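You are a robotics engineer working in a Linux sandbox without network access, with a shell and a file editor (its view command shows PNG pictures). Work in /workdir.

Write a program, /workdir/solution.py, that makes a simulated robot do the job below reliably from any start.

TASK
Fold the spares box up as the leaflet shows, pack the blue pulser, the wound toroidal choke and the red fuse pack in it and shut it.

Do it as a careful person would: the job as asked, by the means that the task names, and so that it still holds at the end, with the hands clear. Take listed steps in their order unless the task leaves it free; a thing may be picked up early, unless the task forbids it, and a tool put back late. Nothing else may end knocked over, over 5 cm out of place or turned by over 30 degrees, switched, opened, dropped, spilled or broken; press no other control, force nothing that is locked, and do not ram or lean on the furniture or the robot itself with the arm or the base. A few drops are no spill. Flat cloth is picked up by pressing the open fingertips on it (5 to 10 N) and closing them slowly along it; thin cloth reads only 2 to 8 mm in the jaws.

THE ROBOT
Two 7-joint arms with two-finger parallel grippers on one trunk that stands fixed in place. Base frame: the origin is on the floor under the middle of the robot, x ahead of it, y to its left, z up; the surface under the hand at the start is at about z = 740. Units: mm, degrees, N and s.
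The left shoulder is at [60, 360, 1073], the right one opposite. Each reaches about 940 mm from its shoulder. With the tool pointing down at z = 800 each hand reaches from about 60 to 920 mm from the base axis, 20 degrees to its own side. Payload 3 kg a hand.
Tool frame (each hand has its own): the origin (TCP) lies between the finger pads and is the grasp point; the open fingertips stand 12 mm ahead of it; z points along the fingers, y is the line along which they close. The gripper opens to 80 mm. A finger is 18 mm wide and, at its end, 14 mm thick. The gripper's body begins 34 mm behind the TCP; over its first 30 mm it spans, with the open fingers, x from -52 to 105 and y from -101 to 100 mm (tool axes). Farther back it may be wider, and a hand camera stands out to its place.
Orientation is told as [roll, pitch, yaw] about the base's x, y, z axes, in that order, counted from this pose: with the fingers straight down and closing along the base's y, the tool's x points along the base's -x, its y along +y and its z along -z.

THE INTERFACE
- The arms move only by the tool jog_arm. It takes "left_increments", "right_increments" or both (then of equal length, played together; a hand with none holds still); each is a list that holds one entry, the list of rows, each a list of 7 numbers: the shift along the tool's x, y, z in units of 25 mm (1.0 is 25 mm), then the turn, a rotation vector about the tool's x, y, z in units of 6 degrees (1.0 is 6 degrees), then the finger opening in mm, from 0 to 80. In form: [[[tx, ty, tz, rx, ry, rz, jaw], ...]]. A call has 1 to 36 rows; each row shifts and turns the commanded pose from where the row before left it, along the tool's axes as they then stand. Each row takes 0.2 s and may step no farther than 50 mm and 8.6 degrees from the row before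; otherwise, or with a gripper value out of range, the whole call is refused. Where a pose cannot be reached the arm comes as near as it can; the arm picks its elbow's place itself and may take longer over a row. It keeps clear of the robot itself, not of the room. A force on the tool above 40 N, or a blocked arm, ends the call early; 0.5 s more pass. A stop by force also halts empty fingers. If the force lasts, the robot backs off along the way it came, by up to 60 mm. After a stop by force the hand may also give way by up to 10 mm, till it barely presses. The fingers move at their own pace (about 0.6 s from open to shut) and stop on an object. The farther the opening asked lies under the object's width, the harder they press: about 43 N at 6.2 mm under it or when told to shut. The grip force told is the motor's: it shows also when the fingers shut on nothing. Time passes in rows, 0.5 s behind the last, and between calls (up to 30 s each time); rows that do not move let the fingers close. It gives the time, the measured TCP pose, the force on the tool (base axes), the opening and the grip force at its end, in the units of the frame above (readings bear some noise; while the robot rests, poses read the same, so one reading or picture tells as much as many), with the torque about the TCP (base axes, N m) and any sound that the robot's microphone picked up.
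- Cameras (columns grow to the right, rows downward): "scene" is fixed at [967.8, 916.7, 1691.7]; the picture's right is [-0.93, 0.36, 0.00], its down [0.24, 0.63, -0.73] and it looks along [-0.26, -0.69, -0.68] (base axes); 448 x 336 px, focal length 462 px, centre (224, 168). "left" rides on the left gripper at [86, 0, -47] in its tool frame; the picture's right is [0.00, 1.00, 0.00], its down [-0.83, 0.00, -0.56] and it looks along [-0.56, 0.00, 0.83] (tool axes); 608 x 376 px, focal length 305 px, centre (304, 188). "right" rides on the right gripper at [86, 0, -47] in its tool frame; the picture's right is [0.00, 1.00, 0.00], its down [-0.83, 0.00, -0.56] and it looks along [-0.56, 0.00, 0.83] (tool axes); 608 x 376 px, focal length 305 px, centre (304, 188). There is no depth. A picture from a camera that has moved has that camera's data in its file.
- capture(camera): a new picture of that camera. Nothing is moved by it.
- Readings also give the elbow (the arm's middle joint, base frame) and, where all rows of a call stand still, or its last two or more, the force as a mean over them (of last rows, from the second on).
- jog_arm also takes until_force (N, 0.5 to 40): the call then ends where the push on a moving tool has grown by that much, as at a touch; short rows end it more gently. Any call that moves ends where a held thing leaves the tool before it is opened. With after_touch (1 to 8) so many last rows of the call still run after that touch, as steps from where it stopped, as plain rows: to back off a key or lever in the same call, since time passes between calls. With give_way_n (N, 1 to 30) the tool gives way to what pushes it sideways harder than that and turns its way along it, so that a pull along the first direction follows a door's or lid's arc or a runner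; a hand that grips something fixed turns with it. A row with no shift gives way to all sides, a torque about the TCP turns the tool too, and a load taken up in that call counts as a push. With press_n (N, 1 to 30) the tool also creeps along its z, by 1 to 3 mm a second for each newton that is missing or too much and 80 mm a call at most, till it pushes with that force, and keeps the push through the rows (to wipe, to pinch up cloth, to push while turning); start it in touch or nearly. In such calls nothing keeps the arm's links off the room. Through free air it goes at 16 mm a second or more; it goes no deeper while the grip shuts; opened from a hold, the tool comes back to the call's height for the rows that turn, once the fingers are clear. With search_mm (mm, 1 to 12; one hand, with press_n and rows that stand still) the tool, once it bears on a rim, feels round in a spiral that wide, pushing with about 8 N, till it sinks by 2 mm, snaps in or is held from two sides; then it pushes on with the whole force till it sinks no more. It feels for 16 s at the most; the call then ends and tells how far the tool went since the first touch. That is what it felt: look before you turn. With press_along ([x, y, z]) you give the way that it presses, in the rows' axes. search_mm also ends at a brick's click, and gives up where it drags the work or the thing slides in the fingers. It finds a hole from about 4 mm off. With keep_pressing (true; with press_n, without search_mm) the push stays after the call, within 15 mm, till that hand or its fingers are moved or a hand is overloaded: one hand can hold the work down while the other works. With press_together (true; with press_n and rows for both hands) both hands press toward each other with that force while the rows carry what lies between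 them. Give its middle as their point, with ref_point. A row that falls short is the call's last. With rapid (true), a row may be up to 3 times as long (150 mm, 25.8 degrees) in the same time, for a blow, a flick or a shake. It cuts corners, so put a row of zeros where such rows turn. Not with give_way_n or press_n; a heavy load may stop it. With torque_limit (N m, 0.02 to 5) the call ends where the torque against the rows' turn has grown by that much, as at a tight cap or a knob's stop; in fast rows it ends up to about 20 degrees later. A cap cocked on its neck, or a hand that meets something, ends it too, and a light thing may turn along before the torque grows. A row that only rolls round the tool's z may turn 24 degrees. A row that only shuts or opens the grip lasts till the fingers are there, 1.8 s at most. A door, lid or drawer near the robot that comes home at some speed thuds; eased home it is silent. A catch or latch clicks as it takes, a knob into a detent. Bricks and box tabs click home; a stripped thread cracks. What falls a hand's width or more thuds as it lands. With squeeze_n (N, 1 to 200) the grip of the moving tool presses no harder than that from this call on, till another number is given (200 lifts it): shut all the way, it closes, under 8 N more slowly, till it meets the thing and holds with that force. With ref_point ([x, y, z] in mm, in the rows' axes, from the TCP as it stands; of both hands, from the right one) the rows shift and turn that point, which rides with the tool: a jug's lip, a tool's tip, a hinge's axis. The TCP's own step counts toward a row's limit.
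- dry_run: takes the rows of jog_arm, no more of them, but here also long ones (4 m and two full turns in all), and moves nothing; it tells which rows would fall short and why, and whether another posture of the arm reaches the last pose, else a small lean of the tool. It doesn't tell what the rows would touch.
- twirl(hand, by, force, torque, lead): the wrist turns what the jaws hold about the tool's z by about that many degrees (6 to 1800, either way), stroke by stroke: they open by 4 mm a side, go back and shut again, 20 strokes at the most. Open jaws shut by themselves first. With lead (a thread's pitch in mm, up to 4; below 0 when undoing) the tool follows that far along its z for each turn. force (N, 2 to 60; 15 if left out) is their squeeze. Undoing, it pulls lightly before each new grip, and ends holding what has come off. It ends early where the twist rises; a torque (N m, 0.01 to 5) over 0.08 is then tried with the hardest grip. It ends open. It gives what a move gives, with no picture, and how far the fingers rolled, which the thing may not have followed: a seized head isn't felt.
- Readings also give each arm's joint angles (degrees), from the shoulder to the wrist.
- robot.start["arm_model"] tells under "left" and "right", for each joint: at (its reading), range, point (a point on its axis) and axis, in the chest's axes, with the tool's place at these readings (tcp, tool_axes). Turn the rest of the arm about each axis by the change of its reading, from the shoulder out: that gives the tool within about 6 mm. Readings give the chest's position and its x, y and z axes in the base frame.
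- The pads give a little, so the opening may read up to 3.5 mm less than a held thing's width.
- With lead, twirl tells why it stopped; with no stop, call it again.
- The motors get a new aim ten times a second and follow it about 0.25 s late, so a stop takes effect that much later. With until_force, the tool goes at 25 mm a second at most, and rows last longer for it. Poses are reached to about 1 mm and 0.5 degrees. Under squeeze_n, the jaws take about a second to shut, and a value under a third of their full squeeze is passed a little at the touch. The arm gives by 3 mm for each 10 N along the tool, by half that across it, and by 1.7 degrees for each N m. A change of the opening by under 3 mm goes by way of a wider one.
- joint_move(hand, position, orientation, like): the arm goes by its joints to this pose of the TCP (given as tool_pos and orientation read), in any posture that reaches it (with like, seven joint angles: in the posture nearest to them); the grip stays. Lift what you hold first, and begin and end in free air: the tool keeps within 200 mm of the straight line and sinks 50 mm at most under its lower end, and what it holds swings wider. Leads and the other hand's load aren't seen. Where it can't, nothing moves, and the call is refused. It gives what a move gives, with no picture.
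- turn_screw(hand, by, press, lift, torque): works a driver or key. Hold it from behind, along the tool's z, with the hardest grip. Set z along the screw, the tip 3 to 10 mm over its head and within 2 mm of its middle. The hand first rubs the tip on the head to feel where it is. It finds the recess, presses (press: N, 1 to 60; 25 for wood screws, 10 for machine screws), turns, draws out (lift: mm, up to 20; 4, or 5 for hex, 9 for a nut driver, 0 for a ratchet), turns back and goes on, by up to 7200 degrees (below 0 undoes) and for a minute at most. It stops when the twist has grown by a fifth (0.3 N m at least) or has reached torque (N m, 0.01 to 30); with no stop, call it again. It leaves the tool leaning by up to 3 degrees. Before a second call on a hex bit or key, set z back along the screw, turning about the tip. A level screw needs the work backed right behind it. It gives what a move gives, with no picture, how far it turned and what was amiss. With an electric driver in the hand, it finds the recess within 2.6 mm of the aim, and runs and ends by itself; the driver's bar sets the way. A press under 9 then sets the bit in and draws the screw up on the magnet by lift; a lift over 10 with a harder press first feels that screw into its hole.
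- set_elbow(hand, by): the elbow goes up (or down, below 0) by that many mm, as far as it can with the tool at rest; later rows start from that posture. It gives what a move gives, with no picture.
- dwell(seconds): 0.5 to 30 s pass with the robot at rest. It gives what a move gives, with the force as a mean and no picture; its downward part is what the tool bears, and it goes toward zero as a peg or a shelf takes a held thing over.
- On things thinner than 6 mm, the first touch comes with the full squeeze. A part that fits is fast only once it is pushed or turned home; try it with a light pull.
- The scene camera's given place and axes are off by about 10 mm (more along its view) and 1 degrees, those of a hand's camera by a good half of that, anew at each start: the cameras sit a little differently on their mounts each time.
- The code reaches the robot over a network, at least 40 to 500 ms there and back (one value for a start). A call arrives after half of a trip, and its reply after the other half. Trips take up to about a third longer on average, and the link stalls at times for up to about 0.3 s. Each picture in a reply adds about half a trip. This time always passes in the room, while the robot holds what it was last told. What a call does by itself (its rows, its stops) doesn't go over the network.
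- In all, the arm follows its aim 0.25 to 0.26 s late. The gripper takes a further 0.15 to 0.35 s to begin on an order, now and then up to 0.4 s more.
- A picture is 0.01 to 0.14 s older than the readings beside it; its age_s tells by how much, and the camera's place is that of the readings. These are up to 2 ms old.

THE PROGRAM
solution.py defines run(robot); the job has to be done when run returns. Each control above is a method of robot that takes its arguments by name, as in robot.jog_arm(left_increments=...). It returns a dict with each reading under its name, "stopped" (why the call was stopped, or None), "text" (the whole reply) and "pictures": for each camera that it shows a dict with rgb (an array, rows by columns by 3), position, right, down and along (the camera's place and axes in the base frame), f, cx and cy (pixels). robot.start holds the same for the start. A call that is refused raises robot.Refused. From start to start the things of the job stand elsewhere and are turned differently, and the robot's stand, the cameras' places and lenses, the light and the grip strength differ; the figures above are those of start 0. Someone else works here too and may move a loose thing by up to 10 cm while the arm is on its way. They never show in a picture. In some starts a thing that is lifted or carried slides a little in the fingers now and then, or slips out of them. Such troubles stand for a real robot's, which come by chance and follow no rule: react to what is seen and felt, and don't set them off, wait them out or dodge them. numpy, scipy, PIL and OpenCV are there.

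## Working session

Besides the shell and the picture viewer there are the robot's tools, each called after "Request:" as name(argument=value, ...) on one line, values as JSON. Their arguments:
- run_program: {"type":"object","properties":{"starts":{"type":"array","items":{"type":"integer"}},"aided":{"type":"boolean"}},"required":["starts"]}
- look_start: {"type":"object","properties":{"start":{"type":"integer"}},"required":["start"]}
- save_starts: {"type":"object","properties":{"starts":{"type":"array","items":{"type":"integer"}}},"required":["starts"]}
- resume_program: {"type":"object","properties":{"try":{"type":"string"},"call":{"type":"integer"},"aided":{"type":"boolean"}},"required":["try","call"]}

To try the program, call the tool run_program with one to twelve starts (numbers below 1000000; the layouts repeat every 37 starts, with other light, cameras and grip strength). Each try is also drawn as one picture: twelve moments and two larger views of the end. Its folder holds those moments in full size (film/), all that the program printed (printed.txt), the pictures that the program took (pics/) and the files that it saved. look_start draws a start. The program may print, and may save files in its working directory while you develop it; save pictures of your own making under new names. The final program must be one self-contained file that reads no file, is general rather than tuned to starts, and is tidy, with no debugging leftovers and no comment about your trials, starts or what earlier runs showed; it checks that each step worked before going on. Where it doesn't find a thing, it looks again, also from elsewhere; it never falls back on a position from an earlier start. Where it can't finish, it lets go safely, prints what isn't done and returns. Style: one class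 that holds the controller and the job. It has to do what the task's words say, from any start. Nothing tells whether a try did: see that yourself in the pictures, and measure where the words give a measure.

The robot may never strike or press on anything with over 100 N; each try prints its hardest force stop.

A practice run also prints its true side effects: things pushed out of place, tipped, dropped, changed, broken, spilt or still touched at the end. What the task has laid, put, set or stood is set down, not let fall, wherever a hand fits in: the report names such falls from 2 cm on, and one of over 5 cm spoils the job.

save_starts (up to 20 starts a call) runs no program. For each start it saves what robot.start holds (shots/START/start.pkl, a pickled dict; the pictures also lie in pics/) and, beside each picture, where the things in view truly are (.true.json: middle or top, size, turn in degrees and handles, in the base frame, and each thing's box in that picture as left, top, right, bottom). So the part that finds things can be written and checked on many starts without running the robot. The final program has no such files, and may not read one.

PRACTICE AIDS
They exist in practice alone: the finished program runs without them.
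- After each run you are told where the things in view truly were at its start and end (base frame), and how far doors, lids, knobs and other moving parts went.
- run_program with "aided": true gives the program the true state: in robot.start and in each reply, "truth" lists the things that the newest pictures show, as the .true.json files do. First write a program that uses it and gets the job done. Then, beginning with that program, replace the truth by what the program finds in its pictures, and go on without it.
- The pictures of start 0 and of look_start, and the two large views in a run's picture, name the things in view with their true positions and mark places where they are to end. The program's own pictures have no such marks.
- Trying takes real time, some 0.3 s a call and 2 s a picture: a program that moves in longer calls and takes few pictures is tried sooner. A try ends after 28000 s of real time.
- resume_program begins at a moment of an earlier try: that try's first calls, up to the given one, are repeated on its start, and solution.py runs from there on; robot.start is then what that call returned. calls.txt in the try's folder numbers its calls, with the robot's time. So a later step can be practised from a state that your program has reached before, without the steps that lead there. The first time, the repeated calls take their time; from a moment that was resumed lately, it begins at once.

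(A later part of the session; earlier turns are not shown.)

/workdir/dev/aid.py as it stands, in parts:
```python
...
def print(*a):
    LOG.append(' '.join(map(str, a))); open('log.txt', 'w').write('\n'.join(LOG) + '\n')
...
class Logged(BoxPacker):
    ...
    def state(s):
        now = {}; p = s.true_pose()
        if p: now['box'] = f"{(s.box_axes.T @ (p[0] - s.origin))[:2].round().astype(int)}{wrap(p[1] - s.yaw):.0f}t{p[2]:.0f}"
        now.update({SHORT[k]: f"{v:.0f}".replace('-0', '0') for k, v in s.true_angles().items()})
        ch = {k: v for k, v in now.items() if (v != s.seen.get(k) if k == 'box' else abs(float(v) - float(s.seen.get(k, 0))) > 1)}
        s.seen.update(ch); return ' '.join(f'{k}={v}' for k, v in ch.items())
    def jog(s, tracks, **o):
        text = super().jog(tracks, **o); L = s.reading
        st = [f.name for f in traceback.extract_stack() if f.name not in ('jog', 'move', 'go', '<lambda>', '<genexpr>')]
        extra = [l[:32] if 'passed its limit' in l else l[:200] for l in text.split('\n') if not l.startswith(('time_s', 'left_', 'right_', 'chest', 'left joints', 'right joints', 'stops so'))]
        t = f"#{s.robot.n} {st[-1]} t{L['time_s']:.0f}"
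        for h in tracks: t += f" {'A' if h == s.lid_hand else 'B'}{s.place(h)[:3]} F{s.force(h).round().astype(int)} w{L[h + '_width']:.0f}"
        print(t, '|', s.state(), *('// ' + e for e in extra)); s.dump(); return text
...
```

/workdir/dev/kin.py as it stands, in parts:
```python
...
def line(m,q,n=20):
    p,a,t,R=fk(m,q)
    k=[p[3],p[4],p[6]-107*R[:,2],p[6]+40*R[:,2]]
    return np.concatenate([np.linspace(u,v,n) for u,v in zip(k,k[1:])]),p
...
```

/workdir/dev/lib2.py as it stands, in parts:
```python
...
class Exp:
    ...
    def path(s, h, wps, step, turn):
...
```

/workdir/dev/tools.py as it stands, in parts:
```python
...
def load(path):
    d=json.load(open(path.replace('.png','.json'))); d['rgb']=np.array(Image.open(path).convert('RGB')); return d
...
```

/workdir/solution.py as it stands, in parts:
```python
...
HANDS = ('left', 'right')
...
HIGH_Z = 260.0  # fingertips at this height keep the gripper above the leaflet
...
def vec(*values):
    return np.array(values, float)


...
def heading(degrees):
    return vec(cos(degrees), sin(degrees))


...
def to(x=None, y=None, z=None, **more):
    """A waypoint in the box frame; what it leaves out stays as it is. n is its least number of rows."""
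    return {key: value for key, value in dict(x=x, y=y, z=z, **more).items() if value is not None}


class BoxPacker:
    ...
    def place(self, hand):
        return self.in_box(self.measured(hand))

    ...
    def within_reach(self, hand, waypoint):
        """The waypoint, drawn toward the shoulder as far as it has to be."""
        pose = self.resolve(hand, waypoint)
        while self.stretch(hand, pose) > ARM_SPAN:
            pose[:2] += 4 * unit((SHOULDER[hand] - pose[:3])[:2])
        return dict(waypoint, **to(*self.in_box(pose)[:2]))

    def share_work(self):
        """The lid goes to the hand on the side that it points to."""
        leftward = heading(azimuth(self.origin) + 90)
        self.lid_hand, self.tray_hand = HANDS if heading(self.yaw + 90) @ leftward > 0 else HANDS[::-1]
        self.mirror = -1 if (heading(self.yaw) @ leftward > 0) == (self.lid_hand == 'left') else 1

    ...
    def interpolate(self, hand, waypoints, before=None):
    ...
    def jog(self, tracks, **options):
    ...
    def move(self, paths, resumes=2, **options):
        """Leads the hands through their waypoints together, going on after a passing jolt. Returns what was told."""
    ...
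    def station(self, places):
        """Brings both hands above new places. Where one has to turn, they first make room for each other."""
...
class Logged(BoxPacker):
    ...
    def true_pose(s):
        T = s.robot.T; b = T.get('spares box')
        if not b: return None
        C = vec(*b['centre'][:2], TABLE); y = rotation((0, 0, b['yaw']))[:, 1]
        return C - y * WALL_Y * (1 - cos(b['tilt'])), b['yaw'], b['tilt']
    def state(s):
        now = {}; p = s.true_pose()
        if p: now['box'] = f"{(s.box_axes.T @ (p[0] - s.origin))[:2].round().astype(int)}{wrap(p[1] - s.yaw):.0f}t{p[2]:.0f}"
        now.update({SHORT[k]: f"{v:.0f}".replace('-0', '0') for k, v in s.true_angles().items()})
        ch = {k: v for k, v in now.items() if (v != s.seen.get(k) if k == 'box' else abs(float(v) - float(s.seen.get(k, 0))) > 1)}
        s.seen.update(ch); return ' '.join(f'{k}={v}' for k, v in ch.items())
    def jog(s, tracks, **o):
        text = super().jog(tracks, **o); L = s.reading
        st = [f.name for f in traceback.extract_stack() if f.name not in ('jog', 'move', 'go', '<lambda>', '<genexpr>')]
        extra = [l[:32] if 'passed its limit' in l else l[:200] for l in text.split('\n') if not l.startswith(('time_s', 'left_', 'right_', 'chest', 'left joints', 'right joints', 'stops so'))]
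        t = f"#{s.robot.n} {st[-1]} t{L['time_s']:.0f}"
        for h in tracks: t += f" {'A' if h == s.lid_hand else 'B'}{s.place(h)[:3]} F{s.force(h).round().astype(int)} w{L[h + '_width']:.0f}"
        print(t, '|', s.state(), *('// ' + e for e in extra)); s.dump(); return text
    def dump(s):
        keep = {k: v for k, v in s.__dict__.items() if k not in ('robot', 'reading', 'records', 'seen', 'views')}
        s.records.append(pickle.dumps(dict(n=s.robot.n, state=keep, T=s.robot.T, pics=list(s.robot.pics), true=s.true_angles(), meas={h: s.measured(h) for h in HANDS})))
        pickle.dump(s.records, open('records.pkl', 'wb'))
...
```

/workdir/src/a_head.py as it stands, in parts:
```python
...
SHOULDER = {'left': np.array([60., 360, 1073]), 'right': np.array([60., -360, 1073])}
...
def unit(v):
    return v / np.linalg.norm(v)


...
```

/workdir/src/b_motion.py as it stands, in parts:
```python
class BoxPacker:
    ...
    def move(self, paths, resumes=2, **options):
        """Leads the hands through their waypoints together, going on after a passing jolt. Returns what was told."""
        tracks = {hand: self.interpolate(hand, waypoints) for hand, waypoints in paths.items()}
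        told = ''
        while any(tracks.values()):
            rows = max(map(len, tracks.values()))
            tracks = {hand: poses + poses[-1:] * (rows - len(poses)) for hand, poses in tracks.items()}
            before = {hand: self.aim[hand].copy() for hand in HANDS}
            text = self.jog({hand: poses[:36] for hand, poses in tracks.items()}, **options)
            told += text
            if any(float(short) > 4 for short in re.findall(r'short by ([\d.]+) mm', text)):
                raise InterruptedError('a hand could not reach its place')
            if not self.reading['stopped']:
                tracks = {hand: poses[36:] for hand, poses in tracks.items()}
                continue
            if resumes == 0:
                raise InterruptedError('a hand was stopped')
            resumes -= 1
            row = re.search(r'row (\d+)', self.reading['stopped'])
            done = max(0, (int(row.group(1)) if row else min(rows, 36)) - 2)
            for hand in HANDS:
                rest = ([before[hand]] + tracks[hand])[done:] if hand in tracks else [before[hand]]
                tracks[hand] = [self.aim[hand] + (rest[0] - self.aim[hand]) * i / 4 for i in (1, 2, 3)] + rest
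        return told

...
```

View /workdir/runs/068_start29/film.png

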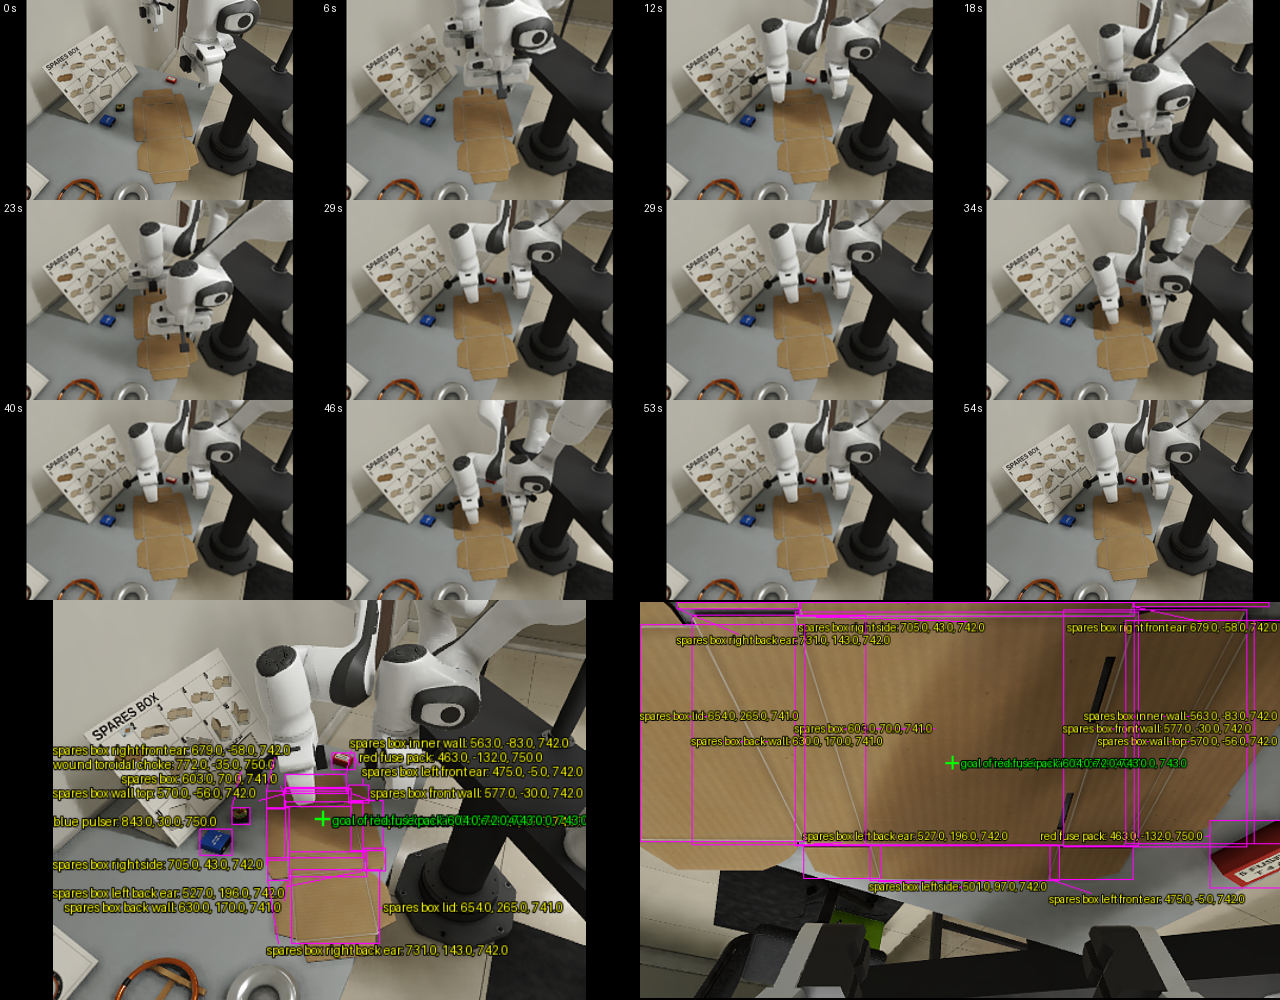

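```bash
cd /workdir && cat > dev/gap.py <<'E'
def gaps(s):
    s.origin, s.yaw, _ = s.true_pose(); C = s.origin.copy(); rng = np.random.default_rng(int(C[0])); D = []; s.share_work()
    s.free_z = HIGH_Z; s.station({s.lid_hand: to(-40,125,az=90), s.tray_hand: to(40,-115,az=-90)}); s.free_z = 60.
    def rec(tag): D.append({**{k: v for k, v in s.reading.items() if k not in ('pictures','truth')}, 'tag': tag}); pickle.dump((s.robot.start['arm_model'], D), open('d.pkl','wb'))
    J = lambda tr: BoxPacker.jog(s, tr)
    for i, yaw in enumerate(np.r_[np.linspace(-10,-40,12), np.linspace(-65,-115,20)]):
        s.yaw = yaw; s.origin = C + vec(rng.uniform(-80,0), rng.uniform(-10,40), 0); s.share_work()
        a = 180 if i < 12 else 90; u = heading(a); v = vec(0,1) if i < 12 else vec(-1,0); st = rng.uniform(0,40)
        l1, l2 = rng.uniform(0,22,2)
        P = lambda d, n=1: {s.lid_hand: to(*(u*d+v*st), az=a, lx=l1*u[0], ly=l1*u[1], jaw=40, n=n), s.tray_hand: to(*(-u*d-v*st), az=a+180, lx=-l2*u[0], ly=-l2*u[1], jaw=40, n=n)}
        try:
            s.station({h: s.within_reach(h, p) for h, p in P(125).items()})
            dz = rng.uniform(0,50,2)
            J({h: s.interpolate(h, [dict(p, z=40+z)]) for (h, p), z in zip(P(50, 14).items(), dz)}); rec(i)
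            if i in (10, 29) and C[0] > 600:
                far = max(HANDS, key=lambda h: s.aim[h][0])
                s.reading = s.robot.set_elbow(hand=far, by=-40); rec('elbow')
                J({h: s.interpolate(h, [p]) for h, p in P(50, 14).items()}); rec('after')
            J({h: s.interpolate(h, [p]) for h, p in P(115, 3).items()})
        except InterruptedError as e: rec('err')
E
dev/mk 'gaps(s)'; cat dev/gap.py >> solution.py
```

```text
(no output)
```

Request:
run_program(starts=[29,1,4], aided=true)

```text
start 29: the program ran to its end; ended at 252 s after 102 calls; force stops 0; side effects: none; picture: runs/069_start29/film.png
truly, at the start (base frame, mm): spares box middle [605.0, 80.0, 741.0], turned -15.0 degrees; blue pulser middle [843.0, 30.0, 750.0], turned -132.0 degrees; spares box inside top [605.0, 82.0, 743.0], turned -15.0 degrees; wound toroidal choke middle [772.0, -35.0, 750.0], turned -105.0 degrees; red fuse pack middle [463.0, -132.0, 750.0], turned -49.0 degrees; spares box left back ear middle [529.0, 206.0, 741.0], turned to 0.0 degrees (shut 90.0, open 0.0); spares box left side middle [503.0, 107.0, 741.0], turned to 0.0 degrees (shut 90.0, open 0.0); spares box back wall middle [631.0, 180.0, 741.0], turned to -0.0 degrees (shut 90.0, open 0.0); spares box left lid wing middle [564.0, 302.0, 741.0], turned to 0.0 degrees (shut 90.0, open 0.0); spares box lid middle [655.0, 275.0, 741.0], turned to -0.0 degrees (shut 90.0, open 0.0); spares box inner wall middle [565.0, -72.0, 741.0], turned to 0.0 degrees (shut 90.0, open 0.0); spares box wall top middle [572.0, -46.0, 741.0], turned to -0.0 degrees (shut 90.0, open 0.0); spares box left front ear middle [476.0, 5.0, 741.0], turned to -0.0 degrees (shut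 90.0, open 0.0); spares box front wall middle [579.0, -20.0, 741.0], turned to -0.0 degrees (shut 90.0, open 0.0); spares box right back ear middle [733.0, 153.0, 741.0], turned to 0.0 degrees (shut 90.0, open 0.0); leaflet middle [833.0, -201.0, 873.0], turned -138.0 degrees
truly, at the end (base frame, mm): spares box middle [605.0, 80.0, 741.0], turned -15.0 degrees; blue pulser middle [843.0, 30.0, 750.0], turned -132.0 degrees; spares box inside top [605.0, 82.0, 743.0], turned -15.0 degrees; wound toroidal choke middle [772.0, -35.0, 750.0], turned -105.0 degrees; red fuse pack middle [463.0, -132.0, 750.0], turned -49.0 degrees; spares box left back ear middle [529.0, 206.0, 741.0], turned to 0.0 degrees (shut 90.0, open 0.0); spares box left side middle [503.0, 107.0, 741.0], turned to 0.0 degrees (shut 90.0, open 0.0); spares box right side middle [707.0, 54.0, 741.0], turned to -0.0 degrees (shut 90.0, open 0.0); spares box right front ear middle [680.0, -48.0, 741.0], turned to -0.0 degrees (shut 90.0, open 0.0); spares box front wall middle [579.0, -20.0, 741.0], turned to -0.0 degrees (shut 90.0, open 0.0); spares box wall top middle [572.0, -46.0, 741.0], turned to -0.0 degrees (shut 90.0, open 0.0); spares box left lid wing middle [564.0, 302.0, 741.0], turned to 0.0 degrees (shut 90.0, open 0.0); spares box back wall middle [631.0, 180.0, 741.0], turned to -0.0 degrees (shut 90.0, open 0.0); spares box right back ear middle [733.0, 153.0, 741.0], turned to 0.0 degrees (shut 90.0, open 0.0); spares box inner wall middle [565.0, -72.0, 741.0], turned to 0.0 degrees (shut 90.0, open 0.0); spares box left front ear middle [476.0, 5.0, 741.0], turned to -0.0 degrees (shut 90.0, open 0.0)
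truly, parts that move: spares box left back ear turns from 90 (shut) to 0 (open) degrees: 0 at the start, 0 to 0 on the way, 0 at the end; spares box left side turns from 90 (shut) to 0 (open) degrees: 0 at the start, 0 to 0 on the way, 0 at the end; spares box back wall turns from 90 (shut) to 0 (open) degrees: -0 at the start, -0 to -0 on the way, -0 at the end; spares box left lid wing turns from 90 (shut) to 0 (open) degrees: 0 at the start, 0 to 0 on the way, 0 at the end; spares box lid turns from 90 (shut) to 0 (open) degrees: -0 at the start, -0 to -0 on the way, -0 at the end; spares box inner wall turns from 90 (shut) to 0 (open) degrees: 0 at the start, 0 to 0 on the way, 0 at the end; spares box wall top turns from 90 (shut) to 0 (open) degrees: -0 at the start, -0 to -0 on the way, -0 at the end; spares box left front ear turns from 90 (shut) to 0 (open) degrees: -0 at the start, -0 to -0 on the way, -0 at the end

start 1: the program ran to its end; ended at 242 s after 99 calls; force stops 0; side effects: none; picture: runs/069_start1/film.png
truly, at the start (base frame, mm): spares box middle [553.0, 31.0, 741.0], turned -91.0 degrees; blue pulser middle [772.0, -183.0, 750.0], turned 91.0 degrees; spares box inside top [555.0, 31.0, 743.0], turned -91.0 degrees; wound toroidal choke middle [447.0, -240.0, 750.0], turned -167.0 degrees; red fuse pack middle [642.0, -201.0, 750.0], turned 151.0 degrees; leaflet middle [589.0, -381.0, 873.0], turned 179.0 degrees; spares box left back ear middle [658.0, 134.0, 741.0], turned to 0.0 degrees (shut 90.0, open 0.0); spares box left side middle [555.0, 136.0, 741.0], turned to -0.0 degrees (shut 90.0, open 0.0); spares box back wall middle [656.0, 29.0, 741.0], turned to -0.0 degrees (shut 90.0, open 0.0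); spares box left lid wing middle [759.0, 122.0, 741.0], turned to 0.0 degrees (shut 90.0, open 0.0); spares box lid middle [754.0, 27.0, 741.0], turned to 0.0 degrees (shut 90.0, open 0.0); spares box left front ear middle [450.0, 138.0, 741.0], turned to -0.0 degrees (shut 90.0, open 0.0); spares box front wall middle [450.0, 33.0, 741.0], turned to -0.0 degrees (shut 90.0, open 0.0); spares box right back ear middle [654.0, -77.0, 741.0], turned to 0.0 degrees (shut 90.0, open 0.0); spares box wall top middle [422.0, 33.0, 741.0], turned to -0.0 degrees (shut 90.0, open 0.0); spares box right side middle [551.0, -75.0, 741.0], turned to 0.0 degrees (shut 90.0, open 0.0)
truly, at the end (base frame, mm): spares box middle [553.0, 31.0, 741.0], turned -91.0 degrees; blue pulser middle [772.0, -183.0, 750.0], turned 91.0 degrees; spares box inside top [555.0, 31.0, 743.0], turned -91.0 degrees; red fuse pack middle [642.0, -201.0, 750.0], turned 151.0 degrees; spares box left front ear middle [450.0, 138.0, 741.0], turned to -0.0 degrees (shut 90.0, open 0.0); spares box back wall middle [656.0, 29.0, 741.0], turned to -0.0 degrees (shut 90.0, open 0.0); spares box right back ear middle [654.0, -77.0, 741.0], turned to 0.0 degrees (shut 90.0, open 0.0); spares box right side middle [551.0, -75.0, 741.0], turned to 0.0 degrees (shut 90.0, open 0.0); spares box wall top middle [422.0, 33.0, 741.0], turned to -0.0 degrees (shut 90.0, open 0.0); spares box inner wall middle [395.0, 34.0, 741.0], turned to 0.0 degrees (shut 90.0, open 0.0); spares box front wall middle [450.0, 33.0, 741.0], turned to -0.0 degrees (shut 90.0, open 0.0); spares box left side middle [555.0, 136.0, 741.0], turned to -0.0 degrees (shut 90.0, open 0.0); spares box lid middle [754.0, 27.0, 741.0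], turned to 0.0 degrees (shut 90.0, open 0.0); spares box left back ear middle [658.0, 134.0, 741.0], turned to 0.0 degrees (shut 90.0, open 0.0); spares box right lid wing middle [755.0, -69.0, 741.0], turned to 0.0 degrees (shut 90.0, open 0.0); spares box right front ear middle [446.0, -73.0, 741.0], turned to -0.0 degrees (shut 90.0, open 0.0)
truly, parts that move: spares box left back ear turns from 90 (shut) to 0 (open) degrees: 0 at the start, 0 to 0 on the way, 0 at the end; spares box left side turns from 90 (shut) to 0 (open) degrees: -0 at the start, -0 to -0 on the way, -0 at the end; spares box back wall turns from 90 (shut) to 0 (open) degrees: -0 at the start, -0 to -0 on the way, -0 at the end; spares box left lid wing turns from 90 (shut) to 0 (open) degrees: 0 at the start, 0 to 0 on the way, 0 at the end; spares box lid turns from 90 (shut) to 0 (open) degrees: 0 at the start, 0 to 0 on the way, 0 at the end; spares box left front ear turns from 90 (shut) to 0 (open) degrees: -0 at the start, -0 to -0 on the way, -0 at the end; spares box front wall turns from 90 (shut) to 0 (open) degrees: -0 at the start, -0 to -0 on the way, -0 at the end; spares box right back ear turns from 90 (shut) to 0 (open) degrees: 0 at the start, 0 to 0 on the way, 0 at the end

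start 4: the program ran to its end; ended at 98 s after 38 calls; force stops 0; side effects: none; picture: runs/069_start4/film.png
truly, at the start (base frame, mm): spares box middle [505.0, -14.0, 741.0], turned -90.0 degrees; blue pulser middle [556.0, -195.0, 750.0], turned -71.0 degrees; spares box inside top [507.0, -14.0, 743.0], turned -90.0 degrees; wound toroidal choke middle [652.0, -195.0, 750.0], turned 15.0 degrees; red fuse pack middle [365.0, -227.0, 750.0], turned -136.0 degrees; leaflet middle [515.0, -393.0, 873.0], turned 176.0 degrees; spares box left side middle [506.0, 92.0, 741.0], turned to 0.0 degrees (shut 90.0, open 0.0); spares box front wall middle [402.0, -13.0, 741.0], turned to -0.0 degrees (shut 90.0, open 0.0); spares box left front ear middle [401.0, 92.0, 741.0], turned to -0.0 degrees (shut 90.0, open 0.0); spares box wall top middle [375.0, -13.0, 741.0], turned to -0.0 degrees (shut 90.0, open 0.0); spares box back wall middle [609.0, -15.0, 741.0], turned to -0.0 degrees (shut 90.0, open 0.0); spares box left back ear middle [609.0, 91.0, 741.0], turned to 0.0 degrees (shut 90.0, open 0.0); spares box inner wall middle [348.0, -13.0, 741.0], turned to 0.0 degrees (shut 90.0, open 0.0); spares box right side middle [505.0, -120.0, 741.0], turned to 0.0 degrees (shut 90.0, open 0.0); spares box right front ear middle [400.0, -119.0, 741.0], turned to -0.0 degrees (shut 90.0, open 0.0); spares box right back ear middle [607.0, -120.0, 741.0], turned to 0.0 degrees (shut 90.0, open 0.0)
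truly, at the end (base frame, mm): spares box middle [505.0, -14.0, 741.0], turned -90.0 degrees; blue pulser middle [556.0, -195.0, 750.0], turned -71.0 degrees; spares box inside top [507.0, -14.0, 743.0], turned -90.0 degrees; wound toroidal choke middle [652.0, -195.0, 750.0], turned 15.0 degrees; red fuse pack middle [365.0, -227.0, 750.0], turned -136.0 degrees; spares box left front ear middle [401.0, 92.0, 741.0], turned to -0.0 degrees (shut 90.0, open 0.0); spares box right side middle [505.0, -120.0, 741.0], turned to 0.0 degrees (shut 90.0, open 0.0); spares box right back ear middle [607.0, -120.0, 741.0], turned to 0.0 degrees (shut 90.0, open 0.0); spares box right front ear middle [400.0, -119.0, 741.0], turned to -0.0 degrees (shut 90.0, open 0.0); spares box left side middle [506.0, 92.0, 741.0], turned to 0.0 degrees (shut 90.0, open 0.0); spares box front wall middle [402.0, -13.0, 741.0], turned to -0.0 degrees (shut 90.0, open 0.0); spares box wall top middle [375.0, -13.0, 741.0], turned to -0.0 degrees (shut 90.0, open 0.0); spares box inner wall middle [348.0, -13.0, 741.0], turned to 0.0 degrees (shut 90.0, open 0.0); spares box back wall middle [609.0, -15.0, 741.0], turned to -0.0 degrees (shut 90.0, open 0.0); spares box right lid wing middle [709.0, -111.0, 741.0], turned to 0.0 degrees (shut 90.0, open 0.0); leaflet middle [515.0, -393.0, 873.0], turned 176.0 degrees
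truly, parts that move: spares box left side turns from 90 (shut) to 0 (open) degrees: 0 at the start, 0 to 0 on the way, 0 at the end; spares box front wall turns from 90 (shut) to 0 (open) degrees: -0 at the start, -0 to -0 on the way, -0 at the end; spares box left front ear turns from 90 (shut) to 0 (open) degrees: -0 at the start, -0 to -0 on the way, -0 at the end; spares box wall top turns from 90 (shut) to 0 (open) degrees: -0 at the start, -0 to -0 on the way, -0 at the end; spares box back wall turns from 90 (shut) to 0 (open) degrees: -0 at the start, -0 to -0 on the way, -0 at the end; spares box left back ear turns from 90 (shut) to 0 (open) degrees: 0 at the start, 0 to 0 on the way, 0 at the end; spares box inner wall turns from 90 (shut) to 0 (open) degrees: 0 at the start, 0 to 0 on the way, 0 at the end; spares box right side turns from 90 (shut) to 0 (open) degrees: 0 at the start, 0 to 0 on the way, 0 at the end
```

```bash
cd /workdir && cat > dev/gap2.py <<'E'
import sys,glob; sys.path.insert(0,'/workdir/dev')
from kin import *
for f in sorted(glob.glob('/workdir/runs/069*/d.pkl')):
    M,D=pickle.load(open(f,'rb')); print(f,len(D))
    for d in D:
        a,pa=line(M['left'],d['left_joint angles']); b,pb=line(M['right'],d['right_joint angles'])
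        dd=np.linalg.norm(a[:,None]-b,axis=2); i,j=np.unravel_index(dd.argmin(),dd.shape)
        def sw(p):
            u=p[4]-p[0]; n=np.cross([0,0,1],u); return (p[3]-p[0])@n/np.linalg.norm(n)
        if 'meet' in d['text'] or isinstance(d['tag'],str): print(d['tag'],int('meet' in d['text']),round(dd.min()),i,j,b[j]-a[i],'off',round(sw(pa)),round(sw(pb)))
print(M['left']['point'],M['left']['axis'])
E
python dev/gap2.py
```

```text
/workdir/runs/069_start1/d.pkl 32
0 1 145 59 59 [137. -49.  13.] off -10 -69
19 1 141 59 59 [141. -15.   4.] off 35 -152
/workdir/runs/069_start29/d.pkl 36
elbow 0 165 59 59 [  76. -144.   27.] off 15 -188
after 0 165 59 59 [  75. -144.   27.] off 15 -188
25 1 110 59 59 [103. -37.  13.] off 260 -156
27 1 126 59 59 [121. -35.  -7.] off 249 -136
elbow 0 136 59 59 [112. -76.   5.] off 250 -109
after 0 136 59 59 [112. -76.   5.] off 250 -109
/workdir/runs/069_start4/d.pkl 13
err 0 286 59 59 [ 217. -186.   10.] off -160 -58
err 0 247 59 59 [ 174. -175.   11.] off -151 -46
err 0 313 59 59 [ 111. -293.    5.] off -126 -26
[[60.0, 360.0, 0.0], [60.0, 360.0, 0.0], [66.5, 356.8, 315.9], [132.0, 306.6, 314.1], [414.2, 89.2, 148.6], [414.2, 89.2, 148.6], [483.9, 35.5, 41.6]] [[0.0, 0.0, -1.0], [0.4392, 0.8984, 0.0], [-0.0207, 0.0101, -0.9997], [0.6085, 0.7936, -0.0046], [-0.6318, 0.4879, 0.6022], [0.6116, 0.7912, 0.0006], [-0.0003, -0.0006, 1.0]]
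```

```bash
cd /workdir && cat > dev/gap2.py <<'E'
import sys,glob; sys.path.insert(0,'/workdir/dev')
from kin import *
for f in sorted(glob.glob('/workdir/runs/069*/d.pkl')):
    M,D=pickle.load(open(f,'rb')); print(f,len(D))
    for d in D:
        a,pa=line(M['left'],d['left_joint angles']); b,pb=line(M['right'],d['right_joint angles'])
        dd=np.linalg.norm(a[:45,None]-b[:45],axis=2); i,j=np.unravel_index(dd.argmin(),dd.shape)
        def sw(p):
            u=p[4]-p[0]; n=np.cross([0,0,1],u); return (p[3]-p[0])@n/np.linalg.norm(n)
        ex=[l[:10]+l[l.find('('):][:70] for l in d['text'].split('\n') if 'reach' in l or 'elbow ' in l]
        if isinstance(d['tag'],str) or d['tag']%3==0 or ex: print(d['tag'],round(dd.min()),'off',round(sw(pa)),round(sw(pb)),np.array(d['left_joint angles']).astype(int),np.array(d['right_joint angles']).astype(int),*ex)
E
python dev/gap2.py | sed 's/  */ /g' | cut -c1-190; tail -5 runs/069_start4/log.txt
```

```text
/workdir/runs/069_start1/d.pkl 32
0 181 off -10 -69 [ 33 20 -5 140 -57 4 76] [ 10 42 28 100 -23 46 -120] left hand (row 13: the arm would meet the other arm; short by 5.0 mm and 0.0 deg
3 149 off 10 -129 [ 27 16 6 142 -6 19 21] [ -5 52 48 101 -34 52 -105]
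6 201 off 16 -139 [ 17 13 13 147 -24 9 28] [ -16 45 53 112 -26 50 -103]
9 168 off 48 -105 [ 1 26 21 135 -44 8 28] [ -7 39 42 112 -38 43 -87]
12 192 off 164 -14 [-33 44 61 125 -47 47 -95] [ 27 20 7 139 -45 6 54]
15 182 off 163 -13 [ -34 45 61 122 -47 49 -105] [ 34 26 5 131 -42 12 63]
18 135 off 160 -37 [ -25 50 56 114 -52 50 -109] [ 24 26 17 126 -22 26 50]
19 179 off 35 -152 [ 9 17 22 143 -47 17 82] [ -8 64 61 91 -52 68 -120] left hand (row 13: the arm would meet the other arm; short by 4.0 mm and 0.0 deg
21 206 off 35 -167 [ 18 23 17 137 -65 16 97] [ -15 65 62 97 -48 69 -118]
24 219 off -91 -170 [ 74 25 -42 149 -52 -8 84] [ -15 60 64 101 -47 65 -107]
27 181 off 0 -168 [ 32 13 0 147 -19 9 37] [ -16 60 61 103 -49 60 -101]
30 157 off 27 -166 [ 15 22 13 140 -28 12 32] [-17 58 56 107 -55 52 -91]
/workdir/runs/069_start29/d.pkl 36
0 164 off 13 -63 [ 13 19 7 144 -40 7 50] [ 17 48 26 90 -19 50 -120]
3 188 off 14 -125 [ 9 22 7 140 -52 2 49] [ -3 63 54 84 -47 63 -102]
6 144 off 37 -131 [ -1 16 25 143 -27 13 22] [ -2 61 50 92 -51 55 -87]
9 204 off 24 -134 [ 5 21 12 144 -38 -1 20] [ -5 65 54 87 -42 57 -88]
elbow 235 off 15 -188 [ 10 26 6 140 -46 -5 24] [-23 69 67 101 -51 61 -82]
after 234 off 15 -188 [ 10 26 6 140 -46 -5 24] [-23 69 67 101 -50 61 -82]
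12 177 off 150 -127 [ -30 56 57 100 -39 62 -113] [ -4 52 46 103 -53 45 44]
15 178 off 159 -123 [ -31 53 59 107 -40 60 -116] [ -2 42 47 114 -54 40 62]
18 155 off 211 -117 [ -37 81 76 102 -80 76 -108] [ -3 43 43 112 -55 39 66]
21 177 off 267 -133 [ -53 66 73 142 -107 61 95] [ -2 61 53 90 -54 58 -113]
24 120 off 254 -174 [-45 71 75 128 -86 66 74] [ -13 81 73 88 -77 74 -101]
25 123 off 260 -156 [-52 68 76 133 -89 63 70] [ -6 79 74 81 -76 76 -98] left hand (row 14: the arm would meet the other arm; short by 4.0 mm and 0.0 deg
27 159 off 249 -136 [-45 70 77 126 -91 63 66] [ -8 82 75 73 -73 80 -103] left hand (row 14: the arm would meet the other arm; short by 4.0 mm and 0.0 deg
elbow 186 off 250 -109 [-50 71 72 127 -89 62 54] [ -4 94 86 62 -72 89 -103]
after 185 off 250 -109 [-50 71 72 127 -89 62 54] [ -4 94 87 62 -73 89 -103]
30 235 off 268 -173 [ -58 69 72 139 -109 53 66] [-17 81 74 88 -62 75 -94]
/workdir/runs/069_start4/d.pkl 13
0 190 off -78 -68 [-99 -26 145 144 -3 -4 43] [ 9 42 27 103 -8 51 -131]
3 191 off -35 -69 [-112 -17 157 148 15 8 13] [ 4 32 31 115 -2 47 -126]
5 205 off -36 -59 [-125 -23 163 145 -24 -3 41] [ 6 33 24 120 -9 35 -119] left hand (row 13: joint 3 at its end (1 is at the shoulder); short by 4.0 mm an
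6 184 off -31 -50 [-124 -16 159 149 -28 -4 39] [ 13 30 23 117 -10 38 -111]
err 326 off -160 -58 [ -91 -40 120 134 -102 -33 118] [ 0 34 24 111 0 46 -127] left hand (row 5: joint 6, 7 at its end (1 is at the shoulder); short by 5.0 mm 
err 271 off -151 -46 [ -92 -37 121 136 -109 -32 118] [ 7 27 22 125 -6 33 -114] left hand (row 7: joint 6, 7 at its end (1 is at the shoulder); short by 7.0 mm 
err 322 off -126 -26 [-106 -34 129 131 -122 -33 117] [ 7 18 15 140 -13 22 -105] left hand (row 7: joint 6, 7 at its end (1 is at the shoulder); short by 16.0 mm
           ~~~~~~~~~~~~^^
Refused: give rows for one hand, or as many for the one as for the other
```

```bash
cd /workdir && python - <<'E'
p='/workdir/src/b_motion.py'; t=open(p).read()
t=t.replace("""        tracks = {hand: self.interpolate(hand, waypoints) for hand, waypoints in paths.items()}
""","""        tracks = {hand: self.interpolate(hand, paths.get(hand, [to()])) for hand in (paths if options else HANDS)}
""")
open(p,'w').write(t)
p='/workdir/dev/aid.py'; t=open(p).read()
t=t.replace("""        text = super().jog(tracks, **o); L = s.reading
""","""        moved = [h for h in tracks if abs(np.array(tracks[h]) - s.aim[h]).max() > 1e-6] or list(tracks)
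        text = super().jog(tracks, **o); L = s.reading; tracks = moved
""")
t=t.replace("""        ch = {k: v for""","""        for h, sg in zip(HANDS, (1, -1)):
            u = s.reading[h + '_tool_pos'] - SHOULDER[h]; n = unit(np.cross((0, 0, sg), u)); now['e' + h[0]] = str(round((s.reading[h + '_elbow'] - SHOULDER[h]) @ n / 20))
            now['flip' + h[0]] = str(9 * int(s.reading[h + '_joint angles'][1] < 0))
        ch = {k: v for""")
open(p,'w').write(t)
E
dev/mk 's.go(s.lid_hand,to(z=60)); s.rise(); s.survey(); s.fold_sides()' Aided 068_start29 14
```

```text
(no output)
```

Request:
resume_program(try="068_start29", call=14, aided=true)

```text
start 29: the program ran to its end; ended at 61 s after 21 calls; force stops 1, the hardest at 40 N; side effects: none; picture: runs/070_start29/film.png
truly, at the start (base frame, mm): spares box middle [605.0, 80.0, 741.0], turned -15.0 degrees; blue pulser middle [843.0, 30.0, 750.0], turned -132.0 degrees; spares box inside top [605.0, 82.0, 743.0], turned -15.0 degrees; wound toroidal choke middle [772.0, -35.0, 750.0], turned -105.0 degrees; red fuse pack middle [463.0, -132.0, 750.0], turned -49.0 degrees; spares box left back ear middle [529.0, 206.0, 741.0], turned to 0.0 degrees (shut 90.0, open 0.0); spares box left side middle [503.0, 107.0, 741.0], turned to 0.0 degrees (shut 90.0, open 0.0); spares box back wall middle [631.0, 180.0, 741.0], turned to -0.0 degrees (shut 90.0, open 0.0); spares box left lid wing middle [564.0, 302.0, 741.0], turned to 0.0 degrees (shut 90.0, open 0.0); spares box lid middle [655.0, 275.0, 741.0], turned to -0.0 degrees (shut 90.0, open 0.0); spares box inner wall middle [565.0, -72.0, 741.0], turned to 0.0 degrees (shut 90.0, open 0.0); spares box wall top middle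 [572.0, -46.0, 741.0], turned to -0.0 degrees (shut 90.0, open 0.0); spares box left front ear middle [476.0, 5.0, 741.0], turned to -0.0 degrees (shut 90.0, open 0.0); spares box front wall middle [579.0, -20.0, 741.0], turned to -0.0 degrees (shut 90.0, open 0.0); spares box right back ear middle [733.0, 153.0, 741.0], turned to 0.0 degrees (shut 90.0, open 0.0); leaflet middle [833.0, -201.0, 873.0], turned -138.0 degrees
truly, at the end (base frame, mm): spares box middle [605.0, 71.0, 741.0], turned -15.0 degrees; blue pulser middle [843.0, 30.0, 750.0], turned -132.0 degrees; spares box inside top [605.0, 72.0, 743.0], turned -15.0 degrees; wound toroidal choke middle [772.0, -35.0, 750.0], turned -105.0 degrees; red fuse pack middle [463.0, -132.0, 750.0], turned -49.0 degrees; spares box left side middle [503.0, 97.0, 742.0], turned to 0.0 degrees (shut 90.0, open 0.0); spares box right side middle [707.0, 44.0, 742.0], turned to 0.1 degrees (shut 90.0, open 0.0); spares box left front ear middle [476.0, -4.0, 742.0], turned to 0.0 degrees (shut 90.0, open 0.0); spares box left back ear middle [529.0, 197.0, 742.0], turned to 0.1 degrees (shut 90.0, open 0.0); spares box front wall middle [579.0, -29.0, 742.0], turned to 0.0 degrees (shut 90.0, open 0.0); spares box back wall middle [631.0, 171.0, 742.0], turned to 0.0 degrees (shut 90.0, open 0.0); spares box right front ear middle [680.0, -58.0, 742.0], turned to 0.0 degrees (shut 90.0, open 0.0); spares box right back ear middle [733.0, 143.0, 742.0], turned to 0.1 degrees (shut 90.0, open 0.0); spares box wall top middle [572.0, -56.0, 742.0], turned to -0.0 degrees (shut 90.0, open 0.0); spares box inner wall middle [565.0, -82.0, 742.0], turned to -0.0 degrees (shut 90.0, open 0.0); spares box left lid wing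 middle [564.0, 292.0, 742.0], turned to 0.1 degrees (shut 90.0, open 0.0)
truly, parts that move: spares box left back ear turns from 90 (shut) to 0 (open) degrees: 0 at the start, 0 to 0.1 on the way, 0.1 at the end; spares box left side turns from 90 (shut) to 0 (open) degrees: 0 at the start, 0 to 0 on the way, 0 at the end; spares box back wall turns from 90 (shut) to 0 (open) degrees: -0 at the start, -0 to 0.1 on the way, 0 at the end; spares box left lid wing turns from 90 (shut) to 0 (open) degrees: 0 at the start, 0 to 0.1 on the way, 0.1 at the end; spares box lid turns from 90 (shut) to 0 (open) degrees: -0 at the start, -0 to -0 on the way, -0 at the end; spares box inner wall turns from 90 (shut) to 0 (open) degrees: 0 at the start, 0 to 0 on the way, -0 at the end; spares box wall top turns from 90 (shut) to 0 (open) degrees: -0 at the start, -0 to -0 on the way, -0 at the end; spares box left front ear turns from 90 (shut) to 0 (open) degrees: -0 at the start, -0 to -0 on the way, 0 at the end
```

```bash
cd /workdir && dev/L
```

```text
#15 run t35 A[-145. -0. 59.9] F[1 1 1] w20 | box=[1 1]0t0 er=4
#20 hold_and_reach t42 A[-143.8 -0.5 0.3] F[1 -1 0] w20 B[31.3 0.5 3.9] F[-4 -4 16] w60 | box=[1 1]0t0
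#21 bear_on t43 A[-142.9 -0.5 0.3] F[-2 1 2] w20 | // left hand out of reach, approached as far as the arm can: row 3 (row 3: the arm would meet the other arm; short by 3.0 mm and 0.0 degrees)
#22 bear_on t44 A[-142.9 -0.5 0.3] F[-3 1 4] w20 | // left hand out of reach, approached as far as the arm can: row 1 (row 1: the arm would meet the other arm; short by 4.0 mm and 0.0 degrees)
#23 bear_on t45 A[-142.9 -0.5 0.3] F[-2 0 4] w20 | // left hand out of reach, approached as far as the arm can: row 1 (row 1: the arm would meet the other arm; short by 3.0 mm and 0.0 degrees)
#24 lift_edge t46 A[-142.9 -0.5 0.3] F[-2 0 3] w20 | // left hand out of reach, approached as far as the arm can: row 1 (row 1: the arm would meet the other arm; short by 16.0 mm and 0.0 degrees)
raising the first side: a hand could not reach its place
#29 hold_and_reach t53 A[-145.1 0.8 0.4] F[0 0 0] w20 B[30.3 1.6 4.6] F[0 -1 1] w60 | box=[1 1]0t0 // stopped in row 11 (left hand): t
#30 hold_and_reach t55 A[-144.6 0.4 0.7] F[-1 -1 0] w20 B[30.9 1.7 4.3] F[-5 -2 16] w60 | box=[2 1]0t0
#31 bear_on t56 A[-142. -0.3 0.2] F[-1 0 2] w20 | // left hand out of reach, approached as far as the arm can: row 2 (row 2: the arm would meet the other arm; short by 3.0 mm and 0.0 degrees)
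#32 bear_on t58 A[-142. -0.3 0.2] F[-1 0 2] w20 | // left hand out of reach, approached as far as the arm can: row 4 (row 4: the arm would meet the other arm; short by 3.0 mm and 0.0 degrees)
#33 bear_on t59 A[-142. -0.3 0.2] F[0 -1 1] w20 | // left hand out of reach, approached as far as the arm can: row 1 (row 1: the arm would meet the other arm; short by 3.0 mm and 0.0 degrees)
#34 lift_edge t60 A[-142. -0.3 0.2] F[-1 0 1] w20 | // left hand out of reach, approached as far as the arm can: row 1 (row 1: the arm would meet the other arm; short by 15.0 mm and 0.0 degrees)
raising the first side: a hand could not reach its place
#35 rise t61 A[-141.1 -1.1 79.8] F[0 0 -1] w20 B[31.1 -0.2 96.4] F[0 0 0] w60 | // left hand out of reach, approached as far as the arm can: row 3 (row 3: the arm would meet the other arm; short by 17.0 mm and 0.0 degrees)
2,
 ~~~~~~~~~^^^^^^^^^^^^^^^^^^^^^^^^^^^^^^^^^^^^^^^^^^^^^^^^^^^^^^^^^
 lambda: self.fold_panel(left, 76, 10, 112, 8), [left])
 ^^^^^^^^^^^^^^^^^^^^^^^^^^^^^^^^^^^^^^^^^^^^^^^^^^^^^^
 File "solution.py", line 356, in step
 self.rise()
 ~~~~~~~~~^^
 File "solution.py", line 265, in rise
 self.move({hand: [self.upward(hand)] for hand in HANDS})
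 ~~~~~~~~~^^^^^^^^^^^^^^^^^^^^^^^^^^^^^^^^^^^^^^^^^^^^^^^
 File "solution.py", line 244, in move
 raise InterruptedError('a hand could not reach its place')
InterruptedError: a hand could not reach its place
```

```bash
cd /workdir && cat > dev/gap.py <<'E'
def gaps(s):
    D = []
    def rec(tag): D.append({**{k: v for k, v in s.reading.items() if k not in ('pictures','truth')}, 'tag': tag}); pickle.dump(D, open('d.pkl','wb'))
    J = lambda h, *w: BoxPacker.jog(s, {h: s.interpolate(h, w)})
    s.move({'left': [to(x=-160, z=20, n=2)], 'right': [to(z=23, n=2)]})
    def probe(tag, **k):
        J('left', dict(to(x=-170, y=0, z=20, az=180, lx=0, ly=0, n=2), **k)); J('left', to(x=-70, n=8)); rec(tag); print(tag, s.place('left')[0].round(), s.state()); J('left', to(x=-170, n=3))
    probe('plain'); probe('y+20', y=20); probe('y-20', y=-20); probe('az160', az=160); probe('az200', az=200); probe('lx', lx=-10); probe('ly', ly=10); probe('z', z=60); probe('plain')
    s.reading = s.robot.set_elbow(hand='right', by=-30); probe('relb')
    s.reading = s.robot.set_elbow(hand='left', by=-10); probe('lelb')
    s.reading = s.robot.set_elbow(hand='left', by=-20); probe('lelb')
E
dev/mk 'gaps(s)' Aided 068_start29 14; cat dev/gap.py >> solution.py
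```

```text
(no output)
```

Request:
resume_program(try="068_start29", call=14)

```text
start 29: the program ran to its end; ended at 84 s after 40 calls; force stops 0; side effects: none; picture: runs/071_start29/film.png
truly, at the start (base frame, mm): spares box middle [605.0, 80.0, 741.0], turned -15.0 degrees; blue pulser middle [843.0, 30.0, 750.0], turned -132.0 degrees; spares box inside top [605.0, 82.0, 743.0], turned -15.0 degrees; wound toroidal choke middle [772.0, -35.0, 750.0], turned -105.0 degrees; red fuse pack middle [463.0, -132.0, 750.0], turned -49.0 degrees; spares box left back ear middle [529.0, 206.0, 741.0], turned to 0.0 degrees (shut 90.0, open 0.0); spares box left side middle [503.0, 107.0, 741.0], turned to 0.0 degrees (shut 90.0, open 0.0); spares box back wall middle [631.0, 180.0, 741.0], turned to -0.0 degrees (shut 90.0, open 0.0); spares box left lid wing middle [564.0, 302.0, 741.0], turned to 0.0 degrees (shut 90.0, open 0.0); spares box lid middle [655.0, 275.0, 741.0], turned to -0.0 degrees (shut 90.0, open 0.0); spares box inner wall middle [565.0, -72.0, 741.0], turned to 0.0 degrees (shut 90.0, open 0.0); spares box wall top middle [572.0, -46.0, 741.0], turned to -0.0 degrees (shut 90.0, open 0.0); spares box left front ear middle [476.0, 5.0, 741.0], turned to -0.0 degrees (shut 90.0, open 0.0); spares box front wall middle [579.0, -20.0, 741.0], turned to -0.0 degrees (shut 90.0, open 0.0); spares box right back ear middle [733.0, 153.0, 741.0], turned to 0.0 degrees (shut 90.0, open 0.0); leaflet middle [833.0, -201.0, 873.0], turned -138.0 degrees
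truly, at the end (base frame, mm): spares box middle [602.0, 69.0, 741.0], turned -15.0 degrees; blue pulser middle [843.0, 30.0, 750.0], turned -132.0 degrees; spares box inside top [603.0, 71.0, 743.0], turned -15.0 degrees; wound toroidal choke middle [772.0, -35.0, 750.0], turned -105.0 degrees; red fuse pack middle [463.0, -132.0, 750.0], turned -49.0 degrees; spares box left side middle [500.0, 96.0, 742.0], turned to 0.0 degrees (shut 90.0, open 0.0); spares box right side middle [705.0, 43.0, 742.0], turned to 0.1 degrees (shut 90.0, open 0.0); spares box front wall middle [576.0, -30.0, 742.0], turned to 0.0 degrees (shut 90.0, open 0.0); spares box back wall middle [629.0, 169.0, 741.0], turned to 0.0 degrees (shut 90.0, open 0.0); spares box left back ear middle [526.0, 196.0, 742.0], turned to 0.0 degrees (shut 90.0, open 0.0); spares box left front ear middle [474.0, -5.0, 742.0], turned to 0.0 degrees (shut 90.0, open 0.0); spares box right back ear middle [730.0, 142.0, 742.0], turned to 0.1 degrees (shut 90.0, open 0.0); spares box right front ear middle [678.0, -59.0, 742.0], turned to 0.0 degrees (shut 90.0, open 0.0); spares box wall top middle [569.0, -57.0, 742.0], turned to -0.0 degrees (shut 90.0, open 0.0); spares box inner wall middle [562.0, -83.0, 742.0], turned to -0.0 degrees (shut 90.0, open 0.0); spares box lid middle [653.0, 264.0, 741.0], turned to -0.0 degrees (shut 90.0, open 0.0)
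truly, parts that move: spares box left back ear turns from 90 (shut) to 0 (open) degrees: 0 at the start, 0 to 0 on the way, 0 at the end; spares box left side turns from 90 (shut) to 0 (open) degrees: 0 at the start, 0 to 0 on the way, 0 at the end; spares box back wall turns from 90 (shut) to 0 (open) degrees: -0 at the start, -0 to 0.1 on the way, 0 at the end; spares box left lid wing turns from 90 (shut) to 0 (open) degrees: 0 at the start, 0 to 0.1 on the way, 0.1 at the end; spares box lid turns from 90 (shut) to 0 (open) degrees: -0 at the start, -0 to -0 on the way, -0 at the end; spares box inner wall turns from 90 (shut) to 0 (open) degrees: 0 at the start, 0 to 0 on the way, -0 at the end; spares box wall top turns from 90 (shut) to 0 (open) degrees: -0 at the start, -0 to -0 on the way, -0 at the end; spares box left front ear turns from 90 (shut) to 0 (open) degrees: -0 at the start, -0 to -0 on the way, 0 at the end
```

```bash
cd /workdir && dev/L; cat > dev/gap2.py <<'E'
import sys,glob; sys.path.insert(0,'/workdir/dev')
from kin import *
M=pickle.load(open('/workdir/shots/29/start.pkl','rb'))['arm_model']
for d in pickle.load(open(glob.glob('/workdir/runs/071*/d.pkl')[0],'rb')):
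        a,pa=line(M['left'],d['left_joint angles']); b,pb=line(M['right'],d['right_joint angles'])
        dd=np.linalg.norm(a[:45,None]-b[:45],axis=2); i,j=np.unravel_index(dd.argmin(),dd.shape)
        def sw(p):
            u=p[4]-p[0]; n=np.cross([0,0,1],u); return (p[3]-p[0])@n/np.linalg.norm(n)
        print(d['tag'],round(dd.min()),i,j,b[j]-a[i],'off',round(sw(pa)),round(sw(pb)),np.array(d['left_joint angles']).astype(int),np.array(d['right_joint angles']).astype(int), 'W-T',pa[4]-pa[6])
E
python dev/gap2.py | sed 's/  */ /g'
```

```text
#15 gaps t35 A[-160.1 -0. 19.6] F[1 1 1] w20 B[29.6 -0.3 23.8] F[-1 1 -1] w60 | box=[1 1]0t0 er=4
plain -142.0 
y+20 -132.0 
y-20 -148.0 
az160 -141.0 el=2
az200 -142.0 el=0
lx -105.0 
ly -119.0 el=4
z -142.0 el=2
plain -141.0 
relb -129.0 er=6
lelb -127.0 el=4
lelb -128.0 el=7
plain 173 39 18 [ 119. -125. 18.] off 16 -56 [ 23 24 7 139 -11 15 25] [ 16 57 25 78 -19 53 -121] W-T [-67. 57. 107.]
y+20 176 39 22 [ 123. -125. 8.] off 17 -56 [ 19 25 7 138 -10 16 22] [ 16 57 25 78 -19 53 -121] W-T [-70. 53. 107.]
y-20 169 39 18 [ 129. -108. 19.] off 17 -56 [ 25 25 7 139 -10 16 27] [ 16 57 25 78 -19 53 -121] W-T [-65. 60. 107.]
az160 174 39 18 [ 118. -126. 18.] off 24 -56 [ 18 25 10 139 -16 16 9] [ 16 57 25 78 -19 53 -121] W-T [-64. 61. 107.]
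az200 174 39 18 [ 120. -125. 18.] off 6 -56 [ 28 24 2 139 -5 15 41] [ 16 57 25 78 -19 53 -121] W-T [-71. 52. 107.]
lx 174 42 19 [ 130. -112. 27.] off -5 -56 [ 31 27 -2 138 -17 4 31] [ 16 57 25 78 -19 53 -121] W-T [-77. 68. 93.]
ly 174 41 26 [ 120. -124. 18.] off 63 -56 [ 0 29 25 136 -8 14 15] [ 16 57 25 78 -19 53 -121] W-T [-71. 63. 101.]
z 174 43 18 [ 118. -127. 2.] off 27 -56 [ 13 18 16 140 -14 21 27] [ 16 57 25 78 -19 53 -121] W-T [-65. 59. 107.]
plain 173 39 18 [ 117. -125. 18.] off 27 -56 [ 17 25 12 138 -18 17 30] [ 16 57 25 78 -19 53 -121] W-T [-62. 62. 107.]
relb 173 39 23 [ 136. -106. 6.] off 28 -89 [ 16 26 12 136 -17 18 29] [ 6 63 40 77 -35 58 -113] W-T [-63. 62. 107.]
lelb 173 39 23 [ 136. -107. 5.] off 57 -92 [ 3 28 23 135 -32 21 40] [ 5 64 41 77 -37 58 -112] W-T [-50. 72. 107.]
lelb 176 39 23 [ 138. -108. 7.] off 106 -92 [-14 35 39 133 -52 27 53] [ 5 64 41 77 -37 58 -112] W-T [-33. 83. 106.]
```

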